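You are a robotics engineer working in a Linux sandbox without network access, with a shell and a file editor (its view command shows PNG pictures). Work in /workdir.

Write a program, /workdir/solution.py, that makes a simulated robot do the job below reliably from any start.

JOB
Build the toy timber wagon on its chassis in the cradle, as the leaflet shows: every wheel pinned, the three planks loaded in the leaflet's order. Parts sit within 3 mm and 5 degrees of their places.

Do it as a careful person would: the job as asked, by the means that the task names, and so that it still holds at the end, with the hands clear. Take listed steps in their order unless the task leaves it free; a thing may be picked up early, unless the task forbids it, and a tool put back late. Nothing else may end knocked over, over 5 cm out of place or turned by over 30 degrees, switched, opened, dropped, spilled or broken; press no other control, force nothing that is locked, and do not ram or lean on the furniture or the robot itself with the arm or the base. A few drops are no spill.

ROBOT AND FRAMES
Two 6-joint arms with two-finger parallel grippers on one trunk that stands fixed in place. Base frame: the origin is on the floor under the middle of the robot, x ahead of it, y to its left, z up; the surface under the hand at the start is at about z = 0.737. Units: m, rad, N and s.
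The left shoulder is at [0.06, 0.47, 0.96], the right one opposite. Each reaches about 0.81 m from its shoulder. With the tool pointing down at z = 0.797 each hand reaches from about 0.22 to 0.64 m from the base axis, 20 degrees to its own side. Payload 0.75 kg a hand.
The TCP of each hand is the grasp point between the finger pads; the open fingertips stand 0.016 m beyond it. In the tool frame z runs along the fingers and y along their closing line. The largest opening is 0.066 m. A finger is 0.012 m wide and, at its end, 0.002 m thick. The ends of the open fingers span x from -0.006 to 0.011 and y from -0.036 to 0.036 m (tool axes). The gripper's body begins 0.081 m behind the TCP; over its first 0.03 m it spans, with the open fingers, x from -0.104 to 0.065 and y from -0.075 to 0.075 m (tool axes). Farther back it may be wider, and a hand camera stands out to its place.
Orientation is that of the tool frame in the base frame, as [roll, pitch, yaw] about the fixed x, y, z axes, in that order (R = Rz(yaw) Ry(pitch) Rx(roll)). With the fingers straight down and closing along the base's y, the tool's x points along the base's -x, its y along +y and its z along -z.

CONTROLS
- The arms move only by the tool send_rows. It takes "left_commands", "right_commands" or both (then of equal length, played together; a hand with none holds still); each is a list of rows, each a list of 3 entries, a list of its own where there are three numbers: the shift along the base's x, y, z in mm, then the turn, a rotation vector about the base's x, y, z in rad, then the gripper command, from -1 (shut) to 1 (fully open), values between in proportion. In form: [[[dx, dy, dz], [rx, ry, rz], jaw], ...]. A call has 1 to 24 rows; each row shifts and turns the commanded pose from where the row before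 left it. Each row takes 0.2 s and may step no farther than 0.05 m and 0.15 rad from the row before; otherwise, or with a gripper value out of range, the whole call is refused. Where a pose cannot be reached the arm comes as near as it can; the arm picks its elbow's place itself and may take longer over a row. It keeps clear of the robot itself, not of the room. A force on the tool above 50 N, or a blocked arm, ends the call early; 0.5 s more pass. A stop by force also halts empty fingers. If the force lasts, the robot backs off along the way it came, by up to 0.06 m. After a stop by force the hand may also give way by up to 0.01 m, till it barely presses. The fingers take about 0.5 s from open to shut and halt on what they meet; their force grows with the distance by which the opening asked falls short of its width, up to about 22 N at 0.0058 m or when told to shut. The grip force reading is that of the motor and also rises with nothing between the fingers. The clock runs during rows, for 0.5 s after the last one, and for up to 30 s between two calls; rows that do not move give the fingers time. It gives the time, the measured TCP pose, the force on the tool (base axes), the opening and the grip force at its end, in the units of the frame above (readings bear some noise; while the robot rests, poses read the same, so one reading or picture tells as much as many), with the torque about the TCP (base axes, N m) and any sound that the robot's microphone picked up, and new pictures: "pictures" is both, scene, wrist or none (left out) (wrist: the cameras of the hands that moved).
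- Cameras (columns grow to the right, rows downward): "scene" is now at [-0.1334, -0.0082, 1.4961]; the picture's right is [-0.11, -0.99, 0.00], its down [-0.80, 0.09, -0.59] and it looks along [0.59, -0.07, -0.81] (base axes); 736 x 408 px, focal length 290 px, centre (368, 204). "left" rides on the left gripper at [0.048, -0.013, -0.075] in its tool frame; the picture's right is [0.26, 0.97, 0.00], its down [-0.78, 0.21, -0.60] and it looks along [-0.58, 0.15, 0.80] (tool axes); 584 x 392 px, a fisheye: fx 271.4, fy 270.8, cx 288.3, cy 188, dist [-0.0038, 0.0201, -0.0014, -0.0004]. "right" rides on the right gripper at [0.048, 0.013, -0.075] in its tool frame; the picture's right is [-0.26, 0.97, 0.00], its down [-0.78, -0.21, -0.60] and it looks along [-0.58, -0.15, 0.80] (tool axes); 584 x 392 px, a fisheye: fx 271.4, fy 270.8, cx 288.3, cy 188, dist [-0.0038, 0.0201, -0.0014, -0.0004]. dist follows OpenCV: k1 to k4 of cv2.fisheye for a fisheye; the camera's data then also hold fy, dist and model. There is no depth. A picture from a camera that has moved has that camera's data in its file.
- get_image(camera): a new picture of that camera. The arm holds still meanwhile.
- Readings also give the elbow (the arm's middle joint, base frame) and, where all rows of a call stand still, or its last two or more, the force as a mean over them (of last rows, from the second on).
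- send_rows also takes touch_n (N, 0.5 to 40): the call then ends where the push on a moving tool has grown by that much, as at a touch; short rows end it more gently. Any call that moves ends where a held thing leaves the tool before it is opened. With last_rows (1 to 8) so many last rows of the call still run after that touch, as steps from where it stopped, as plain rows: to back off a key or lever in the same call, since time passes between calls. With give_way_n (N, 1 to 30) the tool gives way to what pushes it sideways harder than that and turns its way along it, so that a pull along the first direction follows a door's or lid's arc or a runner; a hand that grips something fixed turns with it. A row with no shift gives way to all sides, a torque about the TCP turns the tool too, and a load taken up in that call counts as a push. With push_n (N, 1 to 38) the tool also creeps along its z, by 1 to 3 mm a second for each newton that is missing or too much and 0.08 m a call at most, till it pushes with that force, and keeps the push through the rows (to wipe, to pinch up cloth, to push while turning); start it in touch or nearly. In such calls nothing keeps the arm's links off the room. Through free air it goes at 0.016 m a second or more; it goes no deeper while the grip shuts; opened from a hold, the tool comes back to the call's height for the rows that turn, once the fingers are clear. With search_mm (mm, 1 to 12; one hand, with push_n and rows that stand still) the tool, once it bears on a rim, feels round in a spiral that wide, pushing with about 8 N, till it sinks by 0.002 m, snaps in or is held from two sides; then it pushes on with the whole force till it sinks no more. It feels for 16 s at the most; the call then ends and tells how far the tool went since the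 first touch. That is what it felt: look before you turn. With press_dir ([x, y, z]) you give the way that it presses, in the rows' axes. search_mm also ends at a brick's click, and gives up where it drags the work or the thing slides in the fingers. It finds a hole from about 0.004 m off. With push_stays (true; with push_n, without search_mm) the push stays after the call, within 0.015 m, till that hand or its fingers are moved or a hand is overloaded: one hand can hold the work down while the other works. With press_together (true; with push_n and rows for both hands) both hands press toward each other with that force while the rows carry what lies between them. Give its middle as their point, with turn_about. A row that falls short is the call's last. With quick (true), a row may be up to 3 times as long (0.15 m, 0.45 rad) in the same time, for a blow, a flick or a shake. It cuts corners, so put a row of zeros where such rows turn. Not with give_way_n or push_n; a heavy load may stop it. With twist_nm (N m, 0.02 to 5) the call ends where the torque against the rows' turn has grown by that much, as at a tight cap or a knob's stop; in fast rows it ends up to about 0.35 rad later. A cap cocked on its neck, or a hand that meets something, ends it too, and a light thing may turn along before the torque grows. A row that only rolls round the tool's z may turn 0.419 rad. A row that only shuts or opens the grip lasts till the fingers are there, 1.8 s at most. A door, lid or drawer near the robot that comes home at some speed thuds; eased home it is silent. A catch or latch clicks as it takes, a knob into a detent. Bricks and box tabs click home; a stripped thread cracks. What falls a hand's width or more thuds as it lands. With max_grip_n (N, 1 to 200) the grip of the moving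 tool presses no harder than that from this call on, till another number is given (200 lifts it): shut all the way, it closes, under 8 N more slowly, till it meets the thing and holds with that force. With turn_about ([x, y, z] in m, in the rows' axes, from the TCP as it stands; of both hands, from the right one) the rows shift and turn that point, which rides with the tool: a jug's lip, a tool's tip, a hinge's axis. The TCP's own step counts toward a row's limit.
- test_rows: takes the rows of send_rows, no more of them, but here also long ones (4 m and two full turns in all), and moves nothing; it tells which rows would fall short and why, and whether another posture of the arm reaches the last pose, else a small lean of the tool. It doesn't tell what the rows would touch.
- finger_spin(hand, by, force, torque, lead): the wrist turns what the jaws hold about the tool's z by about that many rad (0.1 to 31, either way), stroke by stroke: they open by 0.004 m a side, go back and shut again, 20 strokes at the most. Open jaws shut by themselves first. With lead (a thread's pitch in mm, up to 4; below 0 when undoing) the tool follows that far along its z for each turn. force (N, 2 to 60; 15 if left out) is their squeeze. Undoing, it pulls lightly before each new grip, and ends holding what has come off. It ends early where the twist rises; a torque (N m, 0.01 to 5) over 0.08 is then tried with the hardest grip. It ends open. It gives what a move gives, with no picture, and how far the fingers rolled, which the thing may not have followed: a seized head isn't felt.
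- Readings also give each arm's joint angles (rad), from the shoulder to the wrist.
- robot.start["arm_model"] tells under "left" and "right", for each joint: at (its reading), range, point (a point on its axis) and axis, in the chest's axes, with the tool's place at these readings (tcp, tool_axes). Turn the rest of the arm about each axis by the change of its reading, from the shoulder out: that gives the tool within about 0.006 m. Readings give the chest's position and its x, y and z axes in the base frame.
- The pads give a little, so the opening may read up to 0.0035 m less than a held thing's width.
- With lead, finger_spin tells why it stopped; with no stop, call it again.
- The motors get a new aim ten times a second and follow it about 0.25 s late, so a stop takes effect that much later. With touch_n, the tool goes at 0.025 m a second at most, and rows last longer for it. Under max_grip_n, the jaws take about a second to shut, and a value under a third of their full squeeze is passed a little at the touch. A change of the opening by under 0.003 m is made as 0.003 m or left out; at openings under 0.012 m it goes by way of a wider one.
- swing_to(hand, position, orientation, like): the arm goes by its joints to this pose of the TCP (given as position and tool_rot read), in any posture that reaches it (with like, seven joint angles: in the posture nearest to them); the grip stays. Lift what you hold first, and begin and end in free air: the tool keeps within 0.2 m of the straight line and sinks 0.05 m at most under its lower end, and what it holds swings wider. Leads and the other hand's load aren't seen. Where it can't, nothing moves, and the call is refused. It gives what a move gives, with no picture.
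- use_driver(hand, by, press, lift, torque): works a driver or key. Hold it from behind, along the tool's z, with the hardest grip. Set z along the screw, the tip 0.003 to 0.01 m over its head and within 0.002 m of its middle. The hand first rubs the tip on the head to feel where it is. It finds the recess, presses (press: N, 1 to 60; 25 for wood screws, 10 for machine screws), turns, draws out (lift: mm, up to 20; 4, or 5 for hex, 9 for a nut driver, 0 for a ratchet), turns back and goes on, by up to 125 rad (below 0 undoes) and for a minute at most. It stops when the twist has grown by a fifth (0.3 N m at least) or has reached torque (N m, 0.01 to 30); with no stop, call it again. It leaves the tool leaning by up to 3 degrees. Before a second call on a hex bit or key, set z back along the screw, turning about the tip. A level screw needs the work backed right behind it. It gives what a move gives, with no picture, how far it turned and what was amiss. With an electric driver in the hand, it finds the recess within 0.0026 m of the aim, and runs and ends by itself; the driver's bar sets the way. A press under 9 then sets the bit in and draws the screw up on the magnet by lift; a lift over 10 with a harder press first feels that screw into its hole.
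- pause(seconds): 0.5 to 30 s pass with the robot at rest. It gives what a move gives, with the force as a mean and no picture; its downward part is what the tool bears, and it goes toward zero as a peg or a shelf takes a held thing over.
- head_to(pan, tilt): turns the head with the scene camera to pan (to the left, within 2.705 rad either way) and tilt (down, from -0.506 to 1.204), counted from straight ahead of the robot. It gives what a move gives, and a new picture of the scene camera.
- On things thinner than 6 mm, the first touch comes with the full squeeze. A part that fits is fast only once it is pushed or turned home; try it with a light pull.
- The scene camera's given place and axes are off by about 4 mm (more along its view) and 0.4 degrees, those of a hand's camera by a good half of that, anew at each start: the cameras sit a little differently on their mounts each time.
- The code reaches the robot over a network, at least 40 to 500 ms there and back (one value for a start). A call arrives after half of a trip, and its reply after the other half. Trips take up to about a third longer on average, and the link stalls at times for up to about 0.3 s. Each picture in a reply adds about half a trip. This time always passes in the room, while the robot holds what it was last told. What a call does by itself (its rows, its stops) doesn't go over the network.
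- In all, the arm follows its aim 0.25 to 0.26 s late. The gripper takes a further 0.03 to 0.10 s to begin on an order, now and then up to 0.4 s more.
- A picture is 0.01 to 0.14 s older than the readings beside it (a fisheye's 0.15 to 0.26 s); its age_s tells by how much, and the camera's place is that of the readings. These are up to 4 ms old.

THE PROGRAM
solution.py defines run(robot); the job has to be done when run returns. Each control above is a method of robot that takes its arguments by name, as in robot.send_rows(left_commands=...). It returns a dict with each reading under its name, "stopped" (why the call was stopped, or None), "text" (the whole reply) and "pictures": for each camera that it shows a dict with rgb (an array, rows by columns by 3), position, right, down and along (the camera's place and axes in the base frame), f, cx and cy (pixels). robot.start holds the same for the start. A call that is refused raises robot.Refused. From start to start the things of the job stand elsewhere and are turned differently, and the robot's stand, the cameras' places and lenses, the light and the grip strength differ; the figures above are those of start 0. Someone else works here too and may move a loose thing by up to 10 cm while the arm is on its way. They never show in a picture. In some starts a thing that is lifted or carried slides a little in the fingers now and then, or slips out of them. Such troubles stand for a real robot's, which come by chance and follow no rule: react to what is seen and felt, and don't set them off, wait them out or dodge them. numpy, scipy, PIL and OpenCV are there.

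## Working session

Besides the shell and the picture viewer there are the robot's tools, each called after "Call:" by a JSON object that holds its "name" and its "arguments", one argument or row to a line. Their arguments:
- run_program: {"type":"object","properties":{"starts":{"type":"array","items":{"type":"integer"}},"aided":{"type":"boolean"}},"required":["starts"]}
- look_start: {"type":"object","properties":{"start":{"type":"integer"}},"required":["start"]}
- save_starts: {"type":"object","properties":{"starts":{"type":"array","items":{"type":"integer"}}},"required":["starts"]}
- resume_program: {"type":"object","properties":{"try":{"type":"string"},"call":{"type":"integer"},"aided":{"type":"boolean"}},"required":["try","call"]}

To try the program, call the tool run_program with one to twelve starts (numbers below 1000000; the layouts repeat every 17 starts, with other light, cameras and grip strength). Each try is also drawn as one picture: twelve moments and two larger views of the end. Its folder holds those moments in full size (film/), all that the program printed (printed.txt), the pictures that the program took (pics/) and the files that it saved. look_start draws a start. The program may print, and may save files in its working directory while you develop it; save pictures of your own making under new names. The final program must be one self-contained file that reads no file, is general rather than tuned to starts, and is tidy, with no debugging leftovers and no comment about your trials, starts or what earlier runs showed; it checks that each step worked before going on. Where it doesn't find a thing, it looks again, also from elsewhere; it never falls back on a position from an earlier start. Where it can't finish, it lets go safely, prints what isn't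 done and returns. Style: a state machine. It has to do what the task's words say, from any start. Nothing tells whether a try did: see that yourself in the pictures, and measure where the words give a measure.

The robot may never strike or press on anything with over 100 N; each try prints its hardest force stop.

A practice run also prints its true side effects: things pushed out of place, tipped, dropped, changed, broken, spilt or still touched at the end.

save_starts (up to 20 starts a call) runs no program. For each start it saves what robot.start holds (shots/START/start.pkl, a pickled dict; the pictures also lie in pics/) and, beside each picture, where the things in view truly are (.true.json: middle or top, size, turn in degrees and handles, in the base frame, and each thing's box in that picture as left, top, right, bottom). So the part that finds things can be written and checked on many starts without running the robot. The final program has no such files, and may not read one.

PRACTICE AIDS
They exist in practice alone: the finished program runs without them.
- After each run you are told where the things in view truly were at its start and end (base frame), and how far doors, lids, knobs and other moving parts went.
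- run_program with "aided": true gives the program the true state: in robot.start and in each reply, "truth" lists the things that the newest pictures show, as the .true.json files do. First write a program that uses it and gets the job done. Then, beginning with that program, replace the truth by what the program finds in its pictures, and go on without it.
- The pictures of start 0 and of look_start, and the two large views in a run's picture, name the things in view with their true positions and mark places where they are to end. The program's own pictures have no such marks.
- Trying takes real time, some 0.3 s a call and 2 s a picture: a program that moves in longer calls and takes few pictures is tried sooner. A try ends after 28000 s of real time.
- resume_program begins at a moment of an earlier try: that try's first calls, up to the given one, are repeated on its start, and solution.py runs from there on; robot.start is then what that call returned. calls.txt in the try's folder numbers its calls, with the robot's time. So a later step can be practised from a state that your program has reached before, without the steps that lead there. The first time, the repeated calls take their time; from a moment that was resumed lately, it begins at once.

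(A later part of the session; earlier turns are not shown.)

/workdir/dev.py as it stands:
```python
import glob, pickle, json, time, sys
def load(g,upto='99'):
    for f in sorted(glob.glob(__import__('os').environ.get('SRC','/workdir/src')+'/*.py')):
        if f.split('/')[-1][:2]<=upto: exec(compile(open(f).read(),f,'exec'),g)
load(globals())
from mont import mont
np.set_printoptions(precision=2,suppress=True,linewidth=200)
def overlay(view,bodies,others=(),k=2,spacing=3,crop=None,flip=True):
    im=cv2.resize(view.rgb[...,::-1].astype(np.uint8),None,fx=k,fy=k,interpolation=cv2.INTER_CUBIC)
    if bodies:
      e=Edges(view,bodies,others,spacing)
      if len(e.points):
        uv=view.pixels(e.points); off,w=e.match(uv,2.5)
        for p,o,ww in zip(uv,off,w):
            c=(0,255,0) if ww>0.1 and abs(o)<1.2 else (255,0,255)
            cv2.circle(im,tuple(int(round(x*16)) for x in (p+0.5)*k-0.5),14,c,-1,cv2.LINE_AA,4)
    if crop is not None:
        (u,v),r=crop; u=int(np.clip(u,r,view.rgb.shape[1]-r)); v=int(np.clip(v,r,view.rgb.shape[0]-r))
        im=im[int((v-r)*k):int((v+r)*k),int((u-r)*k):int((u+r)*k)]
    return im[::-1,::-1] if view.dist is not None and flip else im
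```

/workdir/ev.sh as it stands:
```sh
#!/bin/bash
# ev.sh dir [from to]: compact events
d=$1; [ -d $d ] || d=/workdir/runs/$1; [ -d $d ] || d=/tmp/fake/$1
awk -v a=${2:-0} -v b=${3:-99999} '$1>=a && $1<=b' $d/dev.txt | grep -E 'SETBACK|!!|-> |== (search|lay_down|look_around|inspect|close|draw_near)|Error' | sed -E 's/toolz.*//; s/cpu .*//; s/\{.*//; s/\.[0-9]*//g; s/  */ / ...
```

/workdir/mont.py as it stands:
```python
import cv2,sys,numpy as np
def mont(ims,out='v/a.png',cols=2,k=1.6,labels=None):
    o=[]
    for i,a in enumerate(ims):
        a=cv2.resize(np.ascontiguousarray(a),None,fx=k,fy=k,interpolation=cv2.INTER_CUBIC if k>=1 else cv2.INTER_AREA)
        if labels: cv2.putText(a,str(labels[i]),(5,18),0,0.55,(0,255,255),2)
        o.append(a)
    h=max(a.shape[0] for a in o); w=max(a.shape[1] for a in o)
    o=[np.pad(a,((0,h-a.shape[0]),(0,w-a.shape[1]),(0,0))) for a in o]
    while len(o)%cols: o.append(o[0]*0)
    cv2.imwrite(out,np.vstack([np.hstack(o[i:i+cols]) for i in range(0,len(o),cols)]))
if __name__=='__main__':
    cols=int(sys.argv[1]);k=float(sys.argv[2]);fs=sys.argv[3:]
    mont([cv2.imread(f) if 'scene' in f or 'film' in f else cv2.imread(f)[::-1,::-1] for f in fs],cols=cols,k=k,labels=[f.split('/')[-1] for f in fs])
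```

```bash
cd /workdir && ls runs | tail -15 && for d in runs/027_*; do cp -r $d data/logs/ ; done; du -sh data/logs; df -h /workdir | tail -1; ./ev.sh 027_start145 0 700
```

```text
026_start111
026_start112
026_start43
026_start60
026_start77
027_start120
027_start121
027_start122
027_start123
027_start124
027_start125
027_start126
027_start128
027_start129
027_start145
5.4G	data/logs
/dev/vda        252G   14G   68G  17% /
69 pin [-178 -144 5] -> None R c1 g42
78 ## the fingers did not close on the pin
78 pin [-178 -144 5] -> None R c1 g44
82 ## the pin is not where it was
82 == look_around clock 260 
104 == search clock 325 
111 pin [-187 -139 -6] -> None R c3 g21 risk 1
116 ## the pin is not where it was
116 == search clock 356 
124 pin [-187 -139 -6] -> None R c3 g22 risk 1
140 == draw_near clock 407 
181 small wheel [-96 -197 29] -> front R wheel R c0 g0
202 small wheel [-96 198 29] -> front L wheel L c0 g0
226 large wheel [1 -198 36] -> rear R wheel R c0 g0
248 large wheel [-0 198 36] -> rear L wheel L c0 g0
275 pin [-147 -150 5] -> rear R pin R c1 g3
310 pin [-129 -58 5] -> front R pin R c4 g12
332 pin [105 -234 5] -> None R c2 g43
354 pin [-121 -61 6] -> rear L pin L c0 g5
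375 pin [129 -179 5] -> None R c4 g21 risk 1
401 pin [-118 -60 5] -> front L pin L c1 g4
422 bolster [-145 122 9] -> rear bolster L c1 g11
443 bolster [-73 -134 10] -> front bolster R c0 g13
472 stake [19 -328 39] -> rear L stake R c2 g3
501 stake [-24 -328 39] -> rear R stake R c1 g3
549 stake [-67 -328 39] -> front L stake R c0 g2
568 stake [-111 -328 39] -> front R stake R c0 g1
595 dark plank [-48 280 13] -> dark plank L c0 g9
622 pale plank [-48 356 13] -> pale plank L c0 g13
633 !! ['stopped in row 12 (left hand): the held thing L the tool; the commanded pose is now the measured one'
633 ## stopped in row 12 (left hand): the held thing L the tool; the commanded pose is now the measured one
635 == search clock 1552 
647 pale plank [-23 332 13] -> pale plank L c1 g9
674 reddish plank [103 261 13] -> reddish plank L c0 g13
696 == inspect clock 1696 
```

View /workdir/runs/027_start145/film.png

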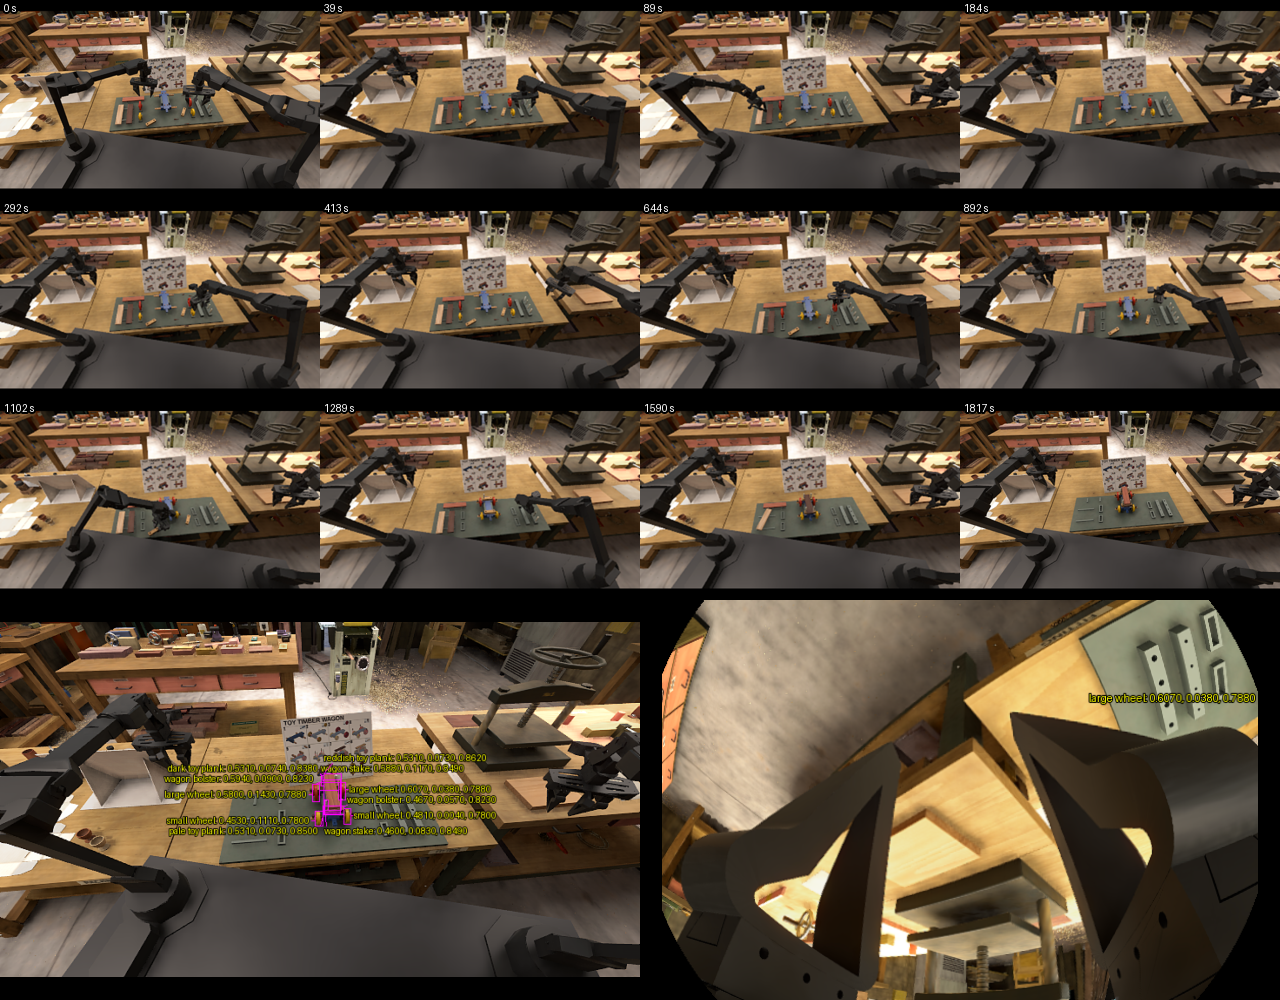

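```bash
cd /workdir && awk '$1>=66 && $1<=140' runs/027_start145/dev.txt | cut -c1-200; echo ------; awk '$1>=60 && $1<=100' runs/027_start128/dev.txt | cut -c1-200
```

```text
66    look_at [ 104.  -234.     5.4] 0.90/324
67          mv 12 miss [-0.2 -0.4  0.5] trim [-0.1  0.2 -0.2] F [ 4.7  1.8 -0.3]
68          mv 1 miss [ 0.1  0.8 -0.1] trim [-0.  -0.1 -0.1] F [-4.  -1.7  0.3]
69    look_at [ 104.  -234.     5.4] 0.93/398
69    ident linchpin 2 0.89 [ 103.9 -234.     5.4] tilt 89 true-seen [-0.5 -0.3  1.2] tilt 90
69 == choose clock 231 cpu 63 board [0. 0. 0.]
69 == pick clock 231 cpu 65 board [0. 0. 0.]
69    linchpin [-178.3 -144.2    5.5] -> None right cost 1.07 grip 42 risk 0 open 24 toolz [ -0.  -0. -10.]
70          mv 15 miss [0.4 0.6 0.4] trim [-0.1 -0.3 -0.3] F [ 2.7  1.4 -0.7]
71          mv 1 miss [-0.9  0.2 -1. ] trim [ 0.2 -0.3  0.1] F [-2.2 -1.7  1.2]
72    sight 0.93/550 0.91/99 fix [ 0.2 -1.9 -1.2] d [ 0.1 -0.  -0.1] [-0.  -0.3  0.1] rel [-1.7 -0.5 28.9] F [-2.2 -1.7  1.2] true-seen [1.1 1.1 1. ] tilt 90
73          mv 4 miss [ 0.3 -1.2  0.3] trim [0.  0.1 0. ] F [-2.2 -0.6  1.3]
74    sight 0.94/456 0.92/113 fix [-0.1 -1.9 -1. ] d [-0.1  0.  -0. ] [-0.   0.1  0. ] rel [-1.4  0.  13.6] F [-2.2 -0.6  1.3] true-seen [1.2 1.  0.9] tilt 90
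75          mv 3 miss [-0.2 -0.9  0.1] trim [0.  0.1 0. ] F [-0.7 -1.5  3.2]
78          mv 8 miss [4.2 1.6 3.2] trim [0.  0.1 0. ] F [ 2.1  1.8 -1.4]
78 ## SETBACK the fingers did not close on the linchpin
78 == recover clock 252 cpu 66 board [0. 0. 0.]
78 == choose clock 252 cpu 66 board [0. 0. 0.]
78 == pick clock 252 cpu 68 board [0. 0. 0.]
78    linchpin [-178.3 -144.4    5.6] -> None right cost 1.13 grip 44 risk 0 open 24 toolz [-0.1 -2.6 -9.7]
79          mv 7 miss [-0.3  0.3 -1.3] trim [0.1 0.  0.5] F [-1.8 -1.4  0.8]
80    sight 0.84/354 0.51/35 fix [-0.2 -1.7 -1.5] d [0.2 0.  8.5] [-7.5  0.1  0.1] rel [-8.1  8.  25.7] F [-1.8 -1.4  0.8] true-seen [ -0.    5.8 -10.2] tilt 90
81          mv 5 miss [0.9 0.7 1.5] trim [-0.1 -0.3 -0.1] F [ 1.7  1.1 -0.7]
82 ## SETBACK the linchpin is not where it was
82 == recover clock 260 cpu 68 board [-0.   0.1  0. ]
82 == look_around clock 260 cpu 68 board [-0.   0.1  0. ]
84          mv 28 miss [ 0.8 -0.6 -0.2] trim [-0.4 -0.1 -0. ] F [ 2.1 -0.2  0.4]
85          mv 16 miss [ 0.2 -0.5 -0.1] trim [-0.2 -0.3 -0.2] F [ 0.2 -0.3  0.3]
86    look_at [-48.2 280.4  13.4] 0.89/770
87          mv 7 miss [ 0.8 -0.4  0.2] trim [-0.5 -0.2 -0.3] F [ 2.  -2.  -0.8]
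88    look_at [-48.3 356.   13.5] 0.96/604
89          mv 14 miss [-1.   0.3 -1.3] trim [-0.1 -0.2  0.2] F [-2.   1.9  0.3]
90    look_at [103.5 261.1  13.7] 0.96/444
91          mv 16 miss [ 0.3 -0.3  2.1] trim [-0.2 -0.1 -0.5] F [ 1.5 -0.1  0.8]
92          mv 21 miss [-0.3  0.2 -0.6] trim [-0.3 -0.2  0.2] F [-2.6 -1.2 -0.6]
93    look_at [ -96.6 -198.1   29.1] 0.87/818
94          mv 21 miss [-0.2 -0.1  1.7] trim [-0.2 -0.1 -0.4] F [ 1.6 -0.6  1. ]
95          mv 23 miss [-0.3  0.7 -1.7] trim [-0.  -0.3  0.1] F [0.3 0.3 0.5]
96    look_at [-145.7  122.9    9.6] 0.87/1293
97          mv 23 miss [-0.3 -0.5  0.3] trim [ 0. -0. -0.] F [ 0.3 -0.5 -1.3]
98          mv 20 miss [-0.7  0.2 -0.5] trim [ 0.1 -0.1 -0.2] F [-3.9  0.1 -0.7]
99    look_at [ -24.1 -328.7   39.6] 0.86/528
100          mv 12 miss [ 1.6  1.6 -0.7] trim [-0.3 -0.8  0. ] F [-0.4 -0.8  0.7]
101    look_at [-130.3  -58.5    5.7] 0.90/1016
102          mv 12 miss [-0.  -1.1 -1.4] trim [-0.4 -0.3  0.5] F [-0.6 -1.   0. ]
103          mv 2 miss [-0.6 -0.6 -0. ] trim [-0.2 -0.   0.5] F [-3.8 -0.7  1.5]
104    look_at [ 122.6 -182.6    5.4] 0.72/203
104 == choose clock 325 cpu 73 board [-0.   0.1  0. ]
104 == search clock 325 cpu 73 board [-0.   0.1  0. ]
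105          mv 16 miss [-1.1 -0.   0.1] trim [0.2 0.1 0.4] F [ 1.6  1.7 -0.7]
106          mv 1 miss [-1.  -0.   0.3] trim [0.5 0.2 0.2] F [-1.5  0.4 -0.1]
107    look_at [-185.8 -144.3    0. ] 0.91/865
107    ident linchpin 1 0.70 [-187.5 -139.7   -6.3] tilt 90 true-seen [1.1 1.  1.9] tilt 90
108          mv 9 miss [ 0.8 -0.9 -0. ] trim [0.1 0.4 0.2] F [-2.3 -0.6  0.5]
109    look_at [-187.5 -139.7   -6.3] 0.93/562
110          mv 11 miss [1.5 1.2 0.3] trim [-0.3 -0.2  0.1] F [-0.9 -0.9  0.6]
111    look_at [-187.5 -139.7   -6.3] 0.91/751
111    ident linchpin 2 0.70 [-187.9 -139.6   -6.1] tilt 90 true-seen [1.2 0.8 1.6] tilt 90
111 == choose clock 341 cpu 76 board [-0.   0.1  0. ]
111 == pick clock 341 cpu 78 board [-0.   0.1  0. ]
111    linchpin [-187.9 -139.6   -6.1] -> None right cost 3.61 grip 21 risk 1.0 open 48 toolz [ 1.7  0.  -9.8]
113          mv 24 miss [-0.5 -1.9 -0.8] trim [-0.3  0.5  0.3] F [-0.3  0.7  1.8]
114    sight 0.97/96 0.70/59 fix [ 0.4 -2.  -0.6] d [0.4 0.  0.6] [ 0.2 -0.3  0.3] rel [-4.5 -4.3 28.4] F [-0.3  0.7  1.8] true-seen [1.1 0.4 1.3] tilt 90
115          mv 4 miss [-0.3  0.4  0.6] trim [-0.1  0.3  0.1] F [0.5 0.7 0.5]
116 ## SETBACK the linchpin is not where it was
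116 == recover clock 356 cpu 79 board [0.  1.3 0. ]
116 == choose clock 356 cpu 79 board [0.  1.3 0. ]
116 == search clock 356 cpu 79 board [0.  1.3 0. ]
118          mv 23 miss [-0.2  0.1 -0.8] trim [0.  0.2 0.3] F [ 0.8  1.2 -0.3]
119          mv 1 miss [ 0.4 -0.5 -2. ] trim [-0.2  0.3  1. ] F [-0.3 -0.2 -0.3]
120    look_at [-187.7 -139.9   -0. ] 0.92/860
120    ident linchpin 1 0.69 [-187.6 -140.2   -6.3] tilt 90 true-seen [1.1 0.3 1.9] tilt 90
121          mv 9 miss [-0.1  0.1  0.5] trim [-0.1  0.3  0.7] F [-2.7 -0.5  0.8]
122    look_at [-187.6 -140.2   -6.3] 0.93/564
123          mv 11 miss [0.4 0.8 0. ] trim [-0.2 -0.1  0.6] F [-1.5 -1.9  0.6]
124    look_at [-187.6 -140.2   -6.3] 0.90/742
124    ident linchpin 2 0.70 [-187.9 -139.7   -6. ] tilt 89 true-seen [ 1.2 -0.2  1.6] tilt 90
124 == choose clock 375 cpu 82 board [0.  1.3 0. ]
124 == pick clock 375 cpu 85 board [0.  1.3 0. ]
124    linchpin [-187.9 -139.7   -6. ] -> None right cost 3.80 grip 22 risk 1.0 open 48 toolz [ 3.4  0.  -9.4]
125          mv 10 miss [0.  0.1 0.8] trim [-0.1 -0.1  0.3] F [ 1.6  1.  -0.7]
126    sight 0.87/436 0.80/91 fix [-0.1 -1.5 -1.4] d [0.1 0.  0.1] [-0.4  0.   0.4] rel [10.4  1.7 27.2] F [ 1.6  1.  -0.7] true-seen [ 1.7 -0.3  1.2] tilt 90
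127          mv 4 miss [0.  0.4 0.5] trim [-0.1 -0.2  0.1] F [0.2 1.4 0.7]
128    sight 0.85/407 0.80/102 fix [ 0.2 -1.9 -1.6] d [ 0.1  0.  -0. ] [-0.1  0.1 -0. ] rel [ 4.5  0.  11.3] F [0.2 1.4 0.7] true-seen [ 1.7 -0.3  1.2] tilt 90
129          mv 3 miss [-1.2 -1.1  0.3] trim [-0.1 -0.2  0.1] F [-3.7 -2.3  5.8]
131          mv 6 miss [-0.  -1.6 -1. ] trim [-0.1 -0.2  0.1] F [ 1.7  0.8 -1.7]
132    watch 0.88/375 0.99/102 0.99/102 0.99/102 fix [-0.  -1.7 -1.5] inhand [-0.8  0.1  0.8 -0.1  0.1  0.2] gap 34.6 F [ 1.7  0.8 -1.7]
132 == put_aside clock 391 cpu 85 board [0.  1.3 0. ]
133          mv 18 miss [-0.4 -0.3 -0.9] trim [ 0.  -0.1  0.4] F [-3.6 -1.5  0.3]
134    watch 0.98/321 1.00/102 1.00/104 1.00/104 fix [ 0.6 -0.3 -1. ] inhand [-0.8  0.1  0.8 -0.1  0.1  0.2] gap 34.6 F [-3.6 -1.5  0.3]
135          mv 4 miss [0.3 0.2 1.2] trim [-0.1 -0.2 -0. ] F [0.2 0.3 1.2]
136    watch 0.99/322 1.00/102 1.00/104 1.00/104 fix [ 0.1 -1.  -1.2] inhand [-0.8  0.1  0.8 -0.1  0.1  0.2] gap 34.6 F [0.2 0.3 1.2]
137          mv 4 miss [-1.1 -1.   0.8] trim [-0.1 -0.2 -0. ] F [-2.7 -1.4  5.1]
139          mv 8 miss [ 0.3 -0.1 -0.6] trim [-0.1 -0.2 -0. ] F [ 0.5 -1.1 -2.2]
140    sight 0.98/363 0.98/107 fix [ 0.1 -0.5 -1.1] d [-0.  -0.1 -0.2] [-0.9 -0.9  0.2] rel [-1.2 -1.1 31.7] F [ 0.5 -1.1 -2.2] true-seen [ 0.8 -0.3  1.1] tilt 90
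140 == choose clock 407 cpu 86 board [0.  1.3 0. ]
140 == draw_near clock 407 cpu 86 board [0.  1.3 0. ]
------
60    look_at [ 104.2 -234.1    5.3] 0.86/340
60    ident linchpin 2 0.91 [ 104.1 -234.1    5.4] tilt 89 true-seen [-0.4  0.1  0.7] tilt 90
61          mv 12 miss [1.  0.6 0.7] trim [-0.2 -0.5  0.3] F [ 2.8  2.2 -0.9]
62          mv 1 miss [-0.4  0.2  0.1] trim [-0.  -0.5  0.2] F [ 0.2 -0.1  0.4]
63    look_at [-178.4 -144.5    5.3] 0.89/626
64          mv 11 miss [-0.2 -0.7 -0.8] trim [-0.  -0.2  0.5] F [-1.2 -1.7  0.6]
65    look_at [-178.4 -144.5    5.3] 0.88/762
65    ident linchpin 2 0.82 [-178.4 -144.4    5.6] tilt 89 true-seen [1.4 1.2 0.5] tilt 90
66          mv 16 miss [0.6 0.1 0.6] trim [-0.2 -0.2  0.2] F [-3.2 -0.9  0.1]
67          mv 1 miss [ 0.4 -0.1  0.5] trim [-0.4 -0.2  0. ] F [-3.8 -0.8  0.1]
68    look_at [ 123.  -182.5    5.3] 0.90/547
69          mv 11 miss [-0.8  0.9 -0.1] trim [ 0.  -0.4  0. ] F [-2.9 -1.2  0.4]
70          mv 1 miss [-0.5  1.3  0.2] trim [ 0.3 -0.8 -0. ] F [-3.5 -1.2  0.2]
71    look_at [ 123.  -182.5    5.3] 0.89/216
71    ident linchpin 2 0.84 [ 123.2 -182.4    5.1] tilt 90 true-seen [-0.3 -1.2  1. ] tilt 90
71 == choose clock 228 cpu 58 board [0. 0. 0.]
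71 == pick clock 228 cpu 60 board [0. 0. 0.]
71    linchpin [-178.4 -144.4    5.6] -> None right cost 1.07 grip 42 risk 0 open 24 toolz [ -0.  -0. -10.]
72          mv 16 miss [ 0.9 -0.4  0.8] trim [-0.1 -0.6 -0.3] F [ 3.6  2.1 -0.7]
73          mv 2 miss [-0.2  0.2 -0.8] trim [ 0.  -0.6 -0. ] F [-1.5 -1.2  0.6]
74    sight 0.91/546 0.90/97 fix [-0.4 -1.8 -1. ] d [-0.4  0.   0.2] [ 0.1 -0.2 -0.1] rel [-1.8 -0.6 29.6] F [-1.5 -1.2  0.6] true-seen [1.3 1.4 0.7] tilt 90
75          mv 4 miss [-0.3 -0.5  0.2] trim [ 0.1 -0.3 -0.1] F [-1.8 -1.2  1.4]
76    sight 0.88/428 0.89/108 fix [-0.2 -2.  -1.1] d [-0.1  0.   0. ] [-0.   0.2  0. ] rel [-1.  -0.  13.4] F [-1.8 -1.2  1.4] true-seen [1.3 1.2 0.7] tilt 90
77          mv 3 miss [0.2 0.2 0.3] trim [ 0.1 -0.3 -0.1] F [-1.3 -2.   2. ]
79          mv 6 miss [-0.1 -0.4  0. ] trim [ 0.1 -0.3 -0.1] F [-0.4 -0.5 -2.2]
80    watch 0.88/343 0.54/48 0.99/98 0.99/98 fix [-2.  -2.  -1.4] inhand [ 0.7  0.   4.4 -0.  -2.5  0.5] gap 9.0 F [-0.4 -0.5 -2.2]
80 == put_aside clock 247 cpu 61 board [0.6 0.1 0. ]
82          mv 25 miss [-0.1  0.2 -0.7] trim [ 0.1 -0.3  0.2] F [-2.7 -1.   0.3]
83    watch 0.90/238 0.99/95 0.97/96 0.98/96 fix [-1.3 -2.  -1.1] inhand [ 0.7  0.   4.4 -0.  -2.5  0.5] gap 9.0 F [-2.7 -1.   0.3]
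84          mv 4 miss [ 1.1 -0.   0.8] trim [-0.3 -0.4 -0.1] F [-2.6 -1.4 -0.2]
85    watch 0.84/179 0.98/93 0.97/94 0.95/93 fix [-1.1 -2.  -0.9] inhand [ 0.7  0.   4.4 -0.  -2.5  0.5] gap 9.0 F [-2.6 -1.4 -0.2]
86          mv 4 miss [0.4 0.1 1.9] trim [-0.3 -0.4 -0.1] F [-0.9 -0.2  6.5]
88          mv 8 miss [-0.1 -0.1 -0. ] trim [-0.3 -0.4 -0.1] F [ 0.2 -0.6 -1.7]
89    sight 0.89/387 1.00/105 fix [-1.3 -1.4 -1.1] d [-0.  -0.  -0.5] [-0.9 -1.6  0.2] rel [-1.7 -2.4 34.8] F [ 0.2 -0.6 -1.7] true-seen [2.4 1.3 1.6] tilt 90
89 == choose clock 265 cpu 62 board [0.6 0.4 0. ]
89 == draw_near clock 265 cpu 62 board [0.6 0.4 0. ]
91          mv 27 miss [ 0.8 -1.1  1.2] trim [-0.6 -0.  -0.5] F [ 1.5 -0.9  1.5]
93          mv 24 miss [-0.4  1.2 -1. ] trim [-0.3 -0.4 -0.1] F [-3.6 -0.6 -0.3]
95          mv 10 miss [-0.1 -0.6 -0. ] trim [-0.3 -0.1 -0.1] F [-0.1  1.   0.6]
97          mv 5 miss [-0.4 -0.6 -0.9] trim [-0.3 -0.1 -0.1] F [ 0.2 -0.1  1.8]
99    handle [ -92.9 -198.1   18.9] [ 0.  0. -1.] 0.22 28.8 0.79/624
100          mv 20 miss [-0.2  0.3 -1. ] trim [-0.2 -0.8  0. ] F [-1.2  1.2  0.7]
```

```bash
cd /workdir && cat src/75_handle.py; cat pm.sh; cat exp/hooks.py
```

```text
# ---------------------------------------------------------------- handling a part

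def sight(arm, part, shift, twist):
    """Looks at a part that lies near the hand and corrects its pose."""
    if not confirm(arm.site, [look(arm, part)], part, shift, twist):
        part.lose(part.pose)
        raise Setback(f"the {part.name} is not where it was")


def watch(arm, creep=0.01):
    """Looks where the hand is, and whether the part has slid in it."""
    if arm.gap < 1:
        raise Setback(f"the {arm.held.name} has slipped out")
    view = look(arm)
    fit = find_slide(arm, view, creep)
    if fit.found < 0.45 and fit.missing > 8:
        raise Setback(f"the {arm.held.name} does not show in the fingers")
    arm.in_hand, arm.watched_at = inv(arm.tool) @ fit.motion @ arm.load, arm.tool
    return view


def find_slide(arm, view, creep):
    """Fits the held part. Mostly it stays put or sinks a little, so anything else has to show very clearly."""
    bare = copy.copy(view)
    bare.riders = view.riders[:1]

    def fit(aside, down, turned=0, tool=arm.tool):
        pads = arm.tool @ pose(FINGERTIP - 6 * Z, rot(np.arctan2(tool[2, 0], tool[2, 2]) * Y))
        spread = (aside, min(aside, 0.4), down, min(aside, 1), 2.5 * aside, min(aside, 1))
        trial = Fit([bare], [arm.held.moved(arm.load)], arm.site.scene(), pads, spread, 2.5, swell=0.3)
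        trial.twist[4] = turned * DEG
        return (trial.search(250) if down > 1 else trial).refine((3, 2))

    def better(trial, margin):
        gain = trial.count - trial.missing - best.count + best.missing
        return trial if gain > margin * (best.count + best.missing + 50) else best

    best = fit(creep, creep)
    for tool in (arm.watched_at, arm.tool):
        best = better(fit(0.6 + 2 * creep, 3, tool=tool), 0.13)
    for slide in ((3, 3), (7, 7), (7, 7, 30), (7, 7, -30), (7, 7, 60), (7, 7, -60), (14, 14)):
        if best.found < 0.65 and best.missing > 8:
            best = better(fit(*slide), 0.25)
    return best


def go_by_wagon(arm, view):
    """Takes the hand's place from the wagon alone."""
    track_wagon(arm.site, [view])
    wagon = arm.site.wagon()
    fit = Fit([view], wagon, arm.site.scene(*wagon), arm.tool, (2, 1.5, 1.5, 0.3, 0.3, 0.3), 3).search(200)
    if fit.refine((3, 2)).found > 0.5 and fit.count > 35:
        view.pose = inv(fit.motion) @ view.pose
        arm.seen_at(view.pose @ inv(arm.mount))
    return view


def backed(tool, height):
    """The tool drawn upward in the plane of its pads."""
    return pose(unit(Z - tool[2, 1] * tool[:3, 1]) * height) @ tool


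def take_hold(part, hold):
    def poised():
        return backed(pose(hold.way_in) @ part.pose @ grip.pose, max(sunk - hold.way_in[2], 0))

    arm, grip, part.pose = hold.arm, hold.grip, hold.place
    sunk = part.hull[:, 2].max() - apply(part.pose @ grip.pose, FINGERTIP)[2] + 3
    arm.jaw, play = hold.opening, (hold.opening - grip.width) / 2
    arm.travel(pose(18 * Z) @ poised())
    sight(arm, part, 6, 12)
    arm.reach(poised(), (5, 0.5 * play, 5))
    sight(arm, part, 2, 4)
    if hold.way_in.any() and part.kind.apart(part.pose, hold.place) > 3.5:
        raise Setback(f"the {part.name} lies otherwise than it seemed")
    arm.reach(part.pose @ grip.pose, (3, 0.7 * play, 2), free=False)
    seen = (inv(arm.tool) @ part.pose @ grip.pose)[:3, 3] * (1, 0, 1)
    arm.grip(0)
    if not max(grip.closed.width - 5, 1) < arm.gap < grip.width + 3:
        part.fumbles += 1
        if part.fumbles > 1 and arm.gap < 1:
            part.lose(part.pose)
        let_go(arm, hold.opening, hold.way_in)
        raise Setback(f"the fingers did not close on the {part.name}")
    arm.held, arm.in_hand, arm.watched_at = part, pose(seen) @ inv(grip.closed.pose), arm.tool
    part.pose, part.fumbles = None, 0


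def let_go(arm, opening, way=ORIGIN):
    """Opens the fingers and draws them off what they held, upward unless a way is given."""
    if arm.held:
        arm.held.pose, arm.held = arm.load, None
    arm.grip(opening)
    arm.move(pose(way) @ arm.tool if way.any() else backed(arm.tool, 32), pace=4, free=False)


def lift_out(hold, relief):
    """Brings the held part into free air. One that is caught on something is put back."""
    arm, part = hold.arm, hold.arm.held
    stops = [arm.tool, pose(hold.way_out + Z) @ arm.tool] if hold.way_out.any() else [arm.tool]
    sunk = -relief.above(apply(stops[-1] @ arm.in_hand, part.kind.hull))[:, 3].min()
    stops.append(pose(max(25, sunk + 5) * Z) @ stops[-1])
    for passed, stop in enumerate(stops[1:]):
        with contextlib.suppress(Blocked):
            arm.move(stop, pace=5, free=False)
        if norm((stop - arm.tool)[:3, 3]) > 15:
            arm.move(*stops[passed::-1], pace=5, free=False)
            let_go(arm, hold.opening, hold.way_in)
            raise Blocked(f"the {part.name} is caught on something")


def put_down(hold):
    arm, part = hold.arm, hold.arm.held
    arm.travel(pose(30 * Z) @ hold.place @ inv(arm.in_hand))
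    for height in (13, -0.5):
        watch(arm)
        arm.move(pose(height * Z) @ hold.place @ inv(arm.in_hand), pace=4, free=height > 0)
    let_go(arm, hold.opening)
    part.pose = hold.place
    sight(arm, part, 5, 12)


def check_seat(site, views, seat, part):
    """Sees how a part sits in its seat. Gives how far it is from home: endless if it is gone, nan if it is hidden."""
    def fit_at(height):
        guess = site.home(seat) @ pose(height * Z)
        pivot = guess @ pose(min(seat.depth / 2 - seat.kind.half[2], 0) * Z)
        return Fit(views, [part.moved(guess)], site.scene(part), pivot, spread, 2.5).search(250).refine((3, 2))

    spread = (0.2, 0.2, 3, 2, 2, 0.1) if seat.kind.round else (seat.kind.half[0] / 16, 1, 2, 0.5, 0.5, 1)
    highest = np.clip(site.offset(seat, part.pose)[1], 0, seat.depth)
    fit = max(map(fit_at, np.arange(0, highest + 2, 5)), key=lambda trial: trial.count - trial.missing)
    if fit.count < 12 and fit.missing < 20:
        return np.nan
    if fit.found < 0.5 or fit.support(np.eye(3)[np.argmax(spread)]) < 0.35:
        return np.inf
    part.pose = fit.motion @ fit.bodies[0].pose
    return max(site.offset(seat, part.pose))


def leeway(site, seat):
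    """How far from home a part is left alone. A wheel has to leave room for its pin, which then keeps it in place."""
    free, covered = (1.7, 5) if "wheel" in seat.name else (2.6, 3.1)
    return covered if site.covering(seat) else free


def surely_home(site, seat, miss):
    return miss < leeway(site, seat) - 0.7


def view_seats(site, arms, seats):
    """Looks at filled seats, from more sides while in doubt. Those whose part is not home count as empty again."""
    views, misses = {seat: [] for seat in seats}, dict.fromkeys(seats, np.nan)
    for lean, arm in itertools.product((0, 20, -20), arms):
        doubtful = [seat for seat in seats
                    if seat.place[1, 3] * arm.sign > -40 and not surely_home(site, seat, misses[seat])]
        if doubtful:
            middle = np.mean([seat.part.pose[:3, 3] for seat in doubtful], 0)
            for view in look_at([arm], middle + 30 * arm.sign * Y, 210, lean):
                go_by_wagon(arm, view)
                for seat in doubtful:
                    views[seat].append(view)
                    misses[seat] = check_seat(site, views[seat], seat, seat.part)
    for seat, miss in reversed(misses.items()):
        if leeway(site, seat) < miss < np.inf:
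            seat.part.unseat()
        elif miss == np.inf and not site.covering(seat):
            seat.part.lose(seat.part.pose)


class Fitting:
    """Guides the part in a hand into its seat."""

    def __init__(self, seat, hold):
        self.seat, self.arm, self.site, self.opening = seat, hold.arm, hold.arm.site, hold.opening
        self.turned = inv(self.site.home(seat)) @ seat.kind.aligned(self.site.home(seat), hold.place)

    def tool(self, height, aside=ORIGIN):
        return self.site.home(self.seat) @ pose(height * Z + aside) @ self.turned @ inv(self.arm.in_hand)

    def measure(self):
        go_by_wagon(self.arm, watch(self.arm))
        return self.site.offset(self.seat, self.arm.load)

    def wriggle(self, start, end, circle, force=0, aim=ORIGIN):
        """Moves the part along its seat's axis, circling a little, so that it finds its way and does not jam."""
        steps = np.linspace(0, 1, int(abs(start - end) / 2.5) + (10 if circle else 3))[1:]
        goals = [self.tool(start + (end - start) * t, aim + circle * np.sin(np.pi * t) ** 0.5 * (rot(1.1 * i * Z) @ X))
                 for i, t in enumerate(steps)]
        self.arm.move(*goals, free=False, push=-force * self.site.home(self.seat)[:3, 2])

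    def approach(self):
        self.arm.travel(pose(22 * Z) @ self.tool(self.seat.depth + 6))
        self.measure()

    def entered(self):
        return self.site.entered(self.seat, self.arm.load, 2.5 if self.seat.kind.round else 4)

    def enter(self, circle, nearer):
        """Lines the part up and lets its nose feel for the hole. Tells whether it went in.

        The camera judges distance worst, so the aim may be taken a little nearer to it or farther.
        """
        depth, lead = self.seat.depth, self.seat.chamfer + 4
        aim = nearer * unit((inv(self.site.home(self.seat)) @ self.tool(depth) @ self.arm.mount)[:3, 3] * (1, 1, 0))
        self.arm.reach(self.tool(depth + 3, aim), (1.8, 1.3, 1.8))
        self.wriggle(depth + 1, depth - lead, circle, aim=aim)
        aside, height = self.measure()
        if aside < 1.5 and not self.entered():
            self.wriggle(height - 2, height - 7, 1, aim=aim)
            self.measure()
        return self.entered()

    def drive_home(self):
        """Pushes ever harder, but sideways less than would slide the board. Gives the way that is left to go."""
        height = self.site.offset(self.seat, self.arm.load)[1]
        for force, circle in ((1, 0), (3, 0.7), (6, 1), (10, 1.3)):
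            self.wriggle(height, 0, circle, min(force, 4 + 6 * self.site.home(self.seat)[2, 2]))
            height = self.measure()[1]
            if height < 1.1:
                break
        return height

    def hover(self):
        """Centres a plank just over its place, where the fingertips cannot drag the one below. Gives its height."""
        for _ in range(5):
            self.arm.reach(self.tool(2.5), (1.2, 0.9, 1.4), free=False)
            aside, height = self.measure()
            if aside < 1.3 and 0.8 < height < 4:
                break
        return height

    def withdraw(self):
        height = self.site.offset(self.seat, self.arm.load)[1]
        if height < self.seat.depth + 3:
            way = self.site.home(self.seat)[:3, 2] * (self.seat.depth + 5 - height)
            self.arm.move(pose(way) @ self.arm.tool, pace=3, free=False)
#!/bin/bash
# pm.sh run cols k n...
r=$1; c=$2; k=$3; shift 3; F=""; for n in "$@"; do F="$F $(ls /workdir/data/logs/$r/pics/$(printf %03d $n)_*.png)"; done; cd /workdir; python3 mont.py $c $k $F


# ======== dev hooks
import pickle, os, time, traceback, io, types
np.set_printoptions(precision=1,suppress=True,linewidth=200)
LOG=[]; G=globals(); OUT=open('dev.txt','w') if __name__!='dev' else None
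def say(*a):
    if OUT: print(REC.n if REC else '',*a,file=OUT,flush=True)
    else: print(*a)
REC=None
class Rec:
    def __init__(s,r): s.r=r; s.start=r.start; s.Refused=r.Refused; s.n=0; s.clock=0; s.truth=r.start.get('truth'); s.pics={}; s.all=list(s.truth or [])
    def __getattr__(s,name):
        def f(**kw):
            rep=getattr(s.r,name)(**kw); s.n+=1; s.clock=rep.get('clock',s.clock)
            if rep.get('pictures'):
                s.truth=rep.get('truth'); s.all+=s.truth or []
            extra=[l for l in rep.get('text','').split('\n') if not l.startswith(('left','right','chest','head','clock','stops so far')) and l.strip()]
            if extra and name!='get_image': say('   !!',extra,{k:v for k,v in rep.items() if not k.startswith(('left','right','chest','head','clock','text','pict','truth'))})
            return rep
        return f
class Pk(pickle.Pickler):
    def persistent_id(s,o):
        if isinstance(o,Rec): return 'REC'
        if isinstance(o,type) and G.get(o.__name__) is o and o.__module__==Site.__module__: return o.__name__
class Up(pickle.Unpickler):
    def persistent_load(s,i): return G[i]
def dumps(o): b=io.BytesIO(); Pk(b).dump(o); return b.getvalue()
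def loads(b): return Up(io.BytesIO(b)).load()
def wrap(owner,name,after=None,before=None):
    get,put=(owner.__getitem__,owner.__setitem__) if isinstance(owner,dict) else (lambda n:getattr(owner,n),lambda n,v:setattr(owner,n,v))
    f=get(name)
    @functools.wraps(f)
    def g(*a,**k):
        b=before(*a,**k) if before else None
        r=f(*a,**k)
        if after: after(r,b,*a,**k)
        return r
    put(name,g)
def tw(T): return np.r_[T[:3,3],rotvec(T)/DEG]
def true_of(site,part,place):
    c=apply(place,(0,0,-10*site.scale*(part.name=='linchpin')))
    T=[(apply(inv(site.frame),np.array(t['centre'])*1000),t) for t in REC.truth or [] if 'centre' in t and all(w in t['name'] for w in part.name.split())]
    if not T: return ''
    p,t=min(T,key=lambda x:norm(x[0]-c)); return 'true-seen %s tilt %s'%(p-c,t['tilt'])
FITS=[]
def hook():
    wrap(Fit,'refine',lambda r,b,s,*a:FITS.append('%.2f/%d'%(s.found,s.count)))
    def pic(v,b,arm):
        FITS.clear(); v.n=REC.n
        LOG.append(dict(n=REC.n,side=arm.side,view=types.SimpleNamespace(pose=v.pose),gap=arm.gap,mount=arm.mount,q=arm.q,frame=arm.site.frame,first=arm.site.first_frame,scale=arm.site.scale,truth=REC.truth,live=v,arm=arm)); snap(True)
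    def snap(new=False):
        if new and len(LOG)>1 and 'live' in LOG[-2]: LOG[-2]['pose']=LOG[-2].pop('live').pose; LOG[-2].pop('arm')
        l=LOG[-1]; arm=l['arm']; site=arm.site
        l.update(pose=l['live'].pose,tool=arm.tool,parts=[p.pose for p in site.parts],chassis=site.chassis.pose,held=site.parts.index(arm.held) if arm.held else None,in_hand=arm.in_hand)
    wrap(Arm,'picture',pic)
    wrap(G,'sight',lambda r,b,arm,part,*a:(snap(),say('   sight',*FITS,'fix',arm.fix[:3],'d',tw(part.pose@inv(b))[3:],(part.pose-b)[:3,3],'rel',(inv(arm.tool)@part.pose@B.hold.grip.pose)[:3,3] if B.hold else '','F',arm.force,true_of(arm.site,part,part.pose))),lambda arm,part,*a:part.pose)
    wrap(G,'watch',lambda r,b,arm,*a:(snap(),say('   watch',*FITS,'fix',arm.fix[:3],'inhand',tw(pose(6*Z-FINGERTIP)@arm.in_hand@B.hold.grip.pose@pose(FINGERTIP-6*Z)),'gap %.1f'%arm.gap,'F',arm.force)))
    def off(r,b,f):
        snap(); T=inv(f.site.home(f.seat))@f.arm.tool@f.arm.in_hand@inv(f.turned); n=pose(-f.seat.kind.half[2]*Z); say('      off',tw(inv(n)@T@n),'depth %.1f'%f.seat.depth,FITS[-1])
    wrap(Fitting,'measure',off)
    def cs(r,b,site,view,seat,part):
        snap(); say('   seat',seat.name,len(view),FITS[-1],'%.1f'%r,tw(inv(site.home(seat))@seat.kind.aligned(part.pose,site.home(seat))),bool(part.seat),true_of(site,part,part.pose))
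    wrap(G,'check_seat',cs)
    wrap(Finder,'identify',lambda r,b,f,spot,*a:r[0]>.4 and say('   ident',f.kind.name,len(f.stains),'%.2f'%r[0],r[1][:3,3],'tilt %d'%angle(r[1][:3,2],Z),true_of(f.site,Part(f.kind),r[1])))
    wrap(G,'look_at',lambda r,b,arms,t,*a:(snap(),say('   look_at',t,*FITS)))
    wrap(G,'confirm',lambda r,b,site,views,part,*a:len(views)>1 and say('   stand',part.name,FITS[-1],(part.pose-b)[:3,3],tw(part.pose@inv(b))[3:]),lambda s,v,part,*a:part.pose)
    wrap(G,'pull',lambda r,b,site,arms,m:say('   pull',tw(m),'got',tw(inv(b)@site.frame),'gaps',[a.gap for a in arms],[a.force for a in arms]),lambda s,*a:s.frame)
    wrap(G,'take_handle',lambda r,b,h:say('   handle',h.grip.pose[:3,3],h.grip.pose[:3,2],'%.2f'%h.cost,h.arm.gap,*FITS))
    wrap(G,'track_wagon',lambda r,b,s,v:abs(s.chassis.pose[0,3]-b)>.7 and say('   wagon x %.1f'%s.chassis.pose[0,3],*FITS[-2:]),lambda s,v:s.chassis.pose[0,3])
    def score(r,n0,b):
        site=b.site; T=[t for t in REC.all[n0:] if 'centre' in t]; D={}
        if not T: return
        for seat in site.seats:
            c=apply(site.home(seat),(0,0,-10*site.scale*('pin' in seat.name)))
            C=[(apply(inv(site.frame),np.array(t['centre'])*1000)-c,t['tilt']) for t in T if all(w in t['name'] for w in seat.kind.name.split())]
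            C=[x for x in C if norm(x[0])<25]
            if C: D[seat]=min(C,key=lambda x:norm(x[0]))
        ref=[s for s in D if 'pin' in s.name or 'bolster' in s.name]
        A=lambda s:np.c_[np.eye(3),np.cross(Z,s.place[:3,3])]
        x=np.linalg.lstsq(np.vstack([A(s) for s in ref]),np.concatenate([D[s][0] for s in ref]),rcond=None)[0]
        for s in D: say('   TRUE',s.name,D[s][0]-A(s)@x,D[s][1])
        print('true',len(D),'worst',[(s.name,round(float(norm(D[s][0]-A(s)@x)),1)) for s in sorted(D,key=lambda s:-norm(D[s][0]-A(s)@x))[:2]],'tilt',max(min(D[s][1]%90,90-D[s][1]%90) for s in D))
    wrap(Builder,'inspect',score,lambda b:len(REC.all))
    wrap(Setback,'__init__',lambda r,b,s,*a:say('## SETBACK',*a))
    wrap(Arm,'follow',lambda r,b,a,path,*x,**k:say('         mv',len(path),'miss',(a.tool-a.tool_at(path[-1]))[:3,3],'trim',a.trim,'F',a.force))
def dump():
    L=[{k:v for k,v in l.items() if k not in('live','arm','view')} for l in LOG]; pickle.dump(L,open('log.pkl','wb'))
def run(robot):
    global REC,B
    REC=Rec(robot); hook()
    if robot.start.get('clock',0)>1:
        B,REC.n,name=loads(open(RESUME,'rb').read()); B.state=getattr(B,name); REC.n0=REC.n
        if 'patch' in G: patch(B)
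    else: B=Builder(REC)
    def state(name):
        def before(b,*a):
            say('==',name,'clock %d cpu %d'%(REC.clock,time.process_time()),'board',tw(inv(b.site.first_frame)@b.site.frame)[[0,1,5]])
            if name in ('pick',):
                h=b.hold; say('  ',b.planner.part.name,b.planner.part.pose[:3,3],'->',b.seat and b.seat.name,h.arm.side,'cost %.2f'%h.cost,'grip',b.planner.part.kind.grips.index(h.grip.closed) if h.grip.closed in b.planner.part.kind.grips else -1,"risk",h.grip.risk,'open %.0f'%h.opening,'toolz',(h.place@h.grip.pose)[:3,2]*10)
            if name in CKS:
                c=copy.copy(b); c.planner=c.fitting=c.state=None
                for k in ('views',): setattr(c,k,[])
                open('ck%04d.pkl'%REC.n,'wb').write(dumps((c,REC.n,name))); dump()
            if 'STOP' in G and STOP(b,name) or REC.clock>LIMIT: raise SystemExit
        return before
    for name in STATES:
        if hasattr(Builder,name): wrap(Builder,name,before=state(name))
    B.state=getattr(B,B.state.__name__)
    try: B.run()
    except SystemExit: pass
    except Exception: say(traceback.format_exc()); print(traceback.format_exc()[-700:])
    finally:
        dump(); print('seated',sum(bool(s.part) for s in B.site.seats),'calls',REC.n,'clock',round(REC.clock),'cpu',round(time.process_time()))
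STATES='find_jig take_stock choose pick put_aside lay_down carry insert press release check review draw_near close search recover look_around inspect'.split()
CKS=('choose',); LIMIT=2000
```

```bash
cd /workdir && python3 mont.py 2 1.4 $(ls data/logs/027_start145/pics/074_*.png data/logs/027_start145/pics/080_*.png data/logs/027_start128/pics/076_*.png data/logs/027_start128/pics/080_*.png) ; sed -n '70,82p' runs/027_start145/calls.txt | cut -c1-300; cat lg.py | head -40
```

```text
70 240.3 s send_rows
71 241.5 s send_rows
72 241.8 s get_image
73 244.2 s send_rows
74 244.5 s get_image
75 246.5 s send_rows
76 248.4 s send_rows
77 250.2 s send_rows
78 252.9 s send_rows
79 257.4 s send_rows
80 257.8 s get_image
81 260.2 s send_rows
82 260.5 s get_image
from dev import *
class Log:
    def __init__(s,d):
        s.d=d if '/' in d else 'runs/'+d; s.L=pickle.load(open(s.d+'/log.pkl','rb'))
        for h in ('left','right'):
            F=sorted(glob.glob(f'{s.d}/pics/*_{h}.png'),key=lambda f:int(f.split('/')[-1].split('_')[0])); own=[l for l in s.L if l['side']==h]
            for l,f in zip(own,F[1:]): l['file']=f
        s.by={l['n']:l for l in s.L}
    def get(s,n):
        l=s.by[n]; p=json.load(open(l['file'][:-3]+'json')); p['rgb']=cv2.imread(l['file'])[...,::-1]; v=View(p); v.pose=l['pose']
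        site=Site(l['frame'],l['scale']); site.chassis.pose=l['chassis']; site.first_frame=l.get('first',l['frame'])
        for p,P in zip(site.parts,l['parts']): p.pose=P
        v.riders=[Body("hand", finger_solids(l['gap'], grow=0.3) + palm_solids(l['gap']), inv(l['mount']))]
        held=None
        if l['held'] is not None: held=Part(site.parts[l['held']].kind,v.pose@inv(l['mount'])@l['in_hand'])
        return l,v,site,held
    def show(s,n,k=2,r=None,raw=False,at=None):
        l,v,site,held=s.get(n); c=v.pixels(apply(v.pose@inv(l['mount']),FINGERTIP+5*Z) if at is None else np.array(at,float))
        return overlay(v,[] if raw else site.known()+([held] if held else []),site.room(),k=k,crop=r and (c,r))
if __name__=='__main__':
    # lg.py run cols k radius n...   (n with r suffix = raw)
    g=Log(sys.argv[1]); N=sys.argv[5:]
    mont([g.show(int(n.rstrip('r')),float(sys.argv[3]),int(sys.argv[4]) or None,n.endswith('r')) for n in N],cols=int(sys.argv[2]),k=1,labels=N)ls: cannot access 'data/logs/027_start145/pics/080_*.png': No such file or directory
ls: cannot access 'data/logs/027_start128/pics/076_*.png': No such file or directory
ls: cannot access 'data/logs/027_start128/pics/080_*.png': No such file or directory
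```

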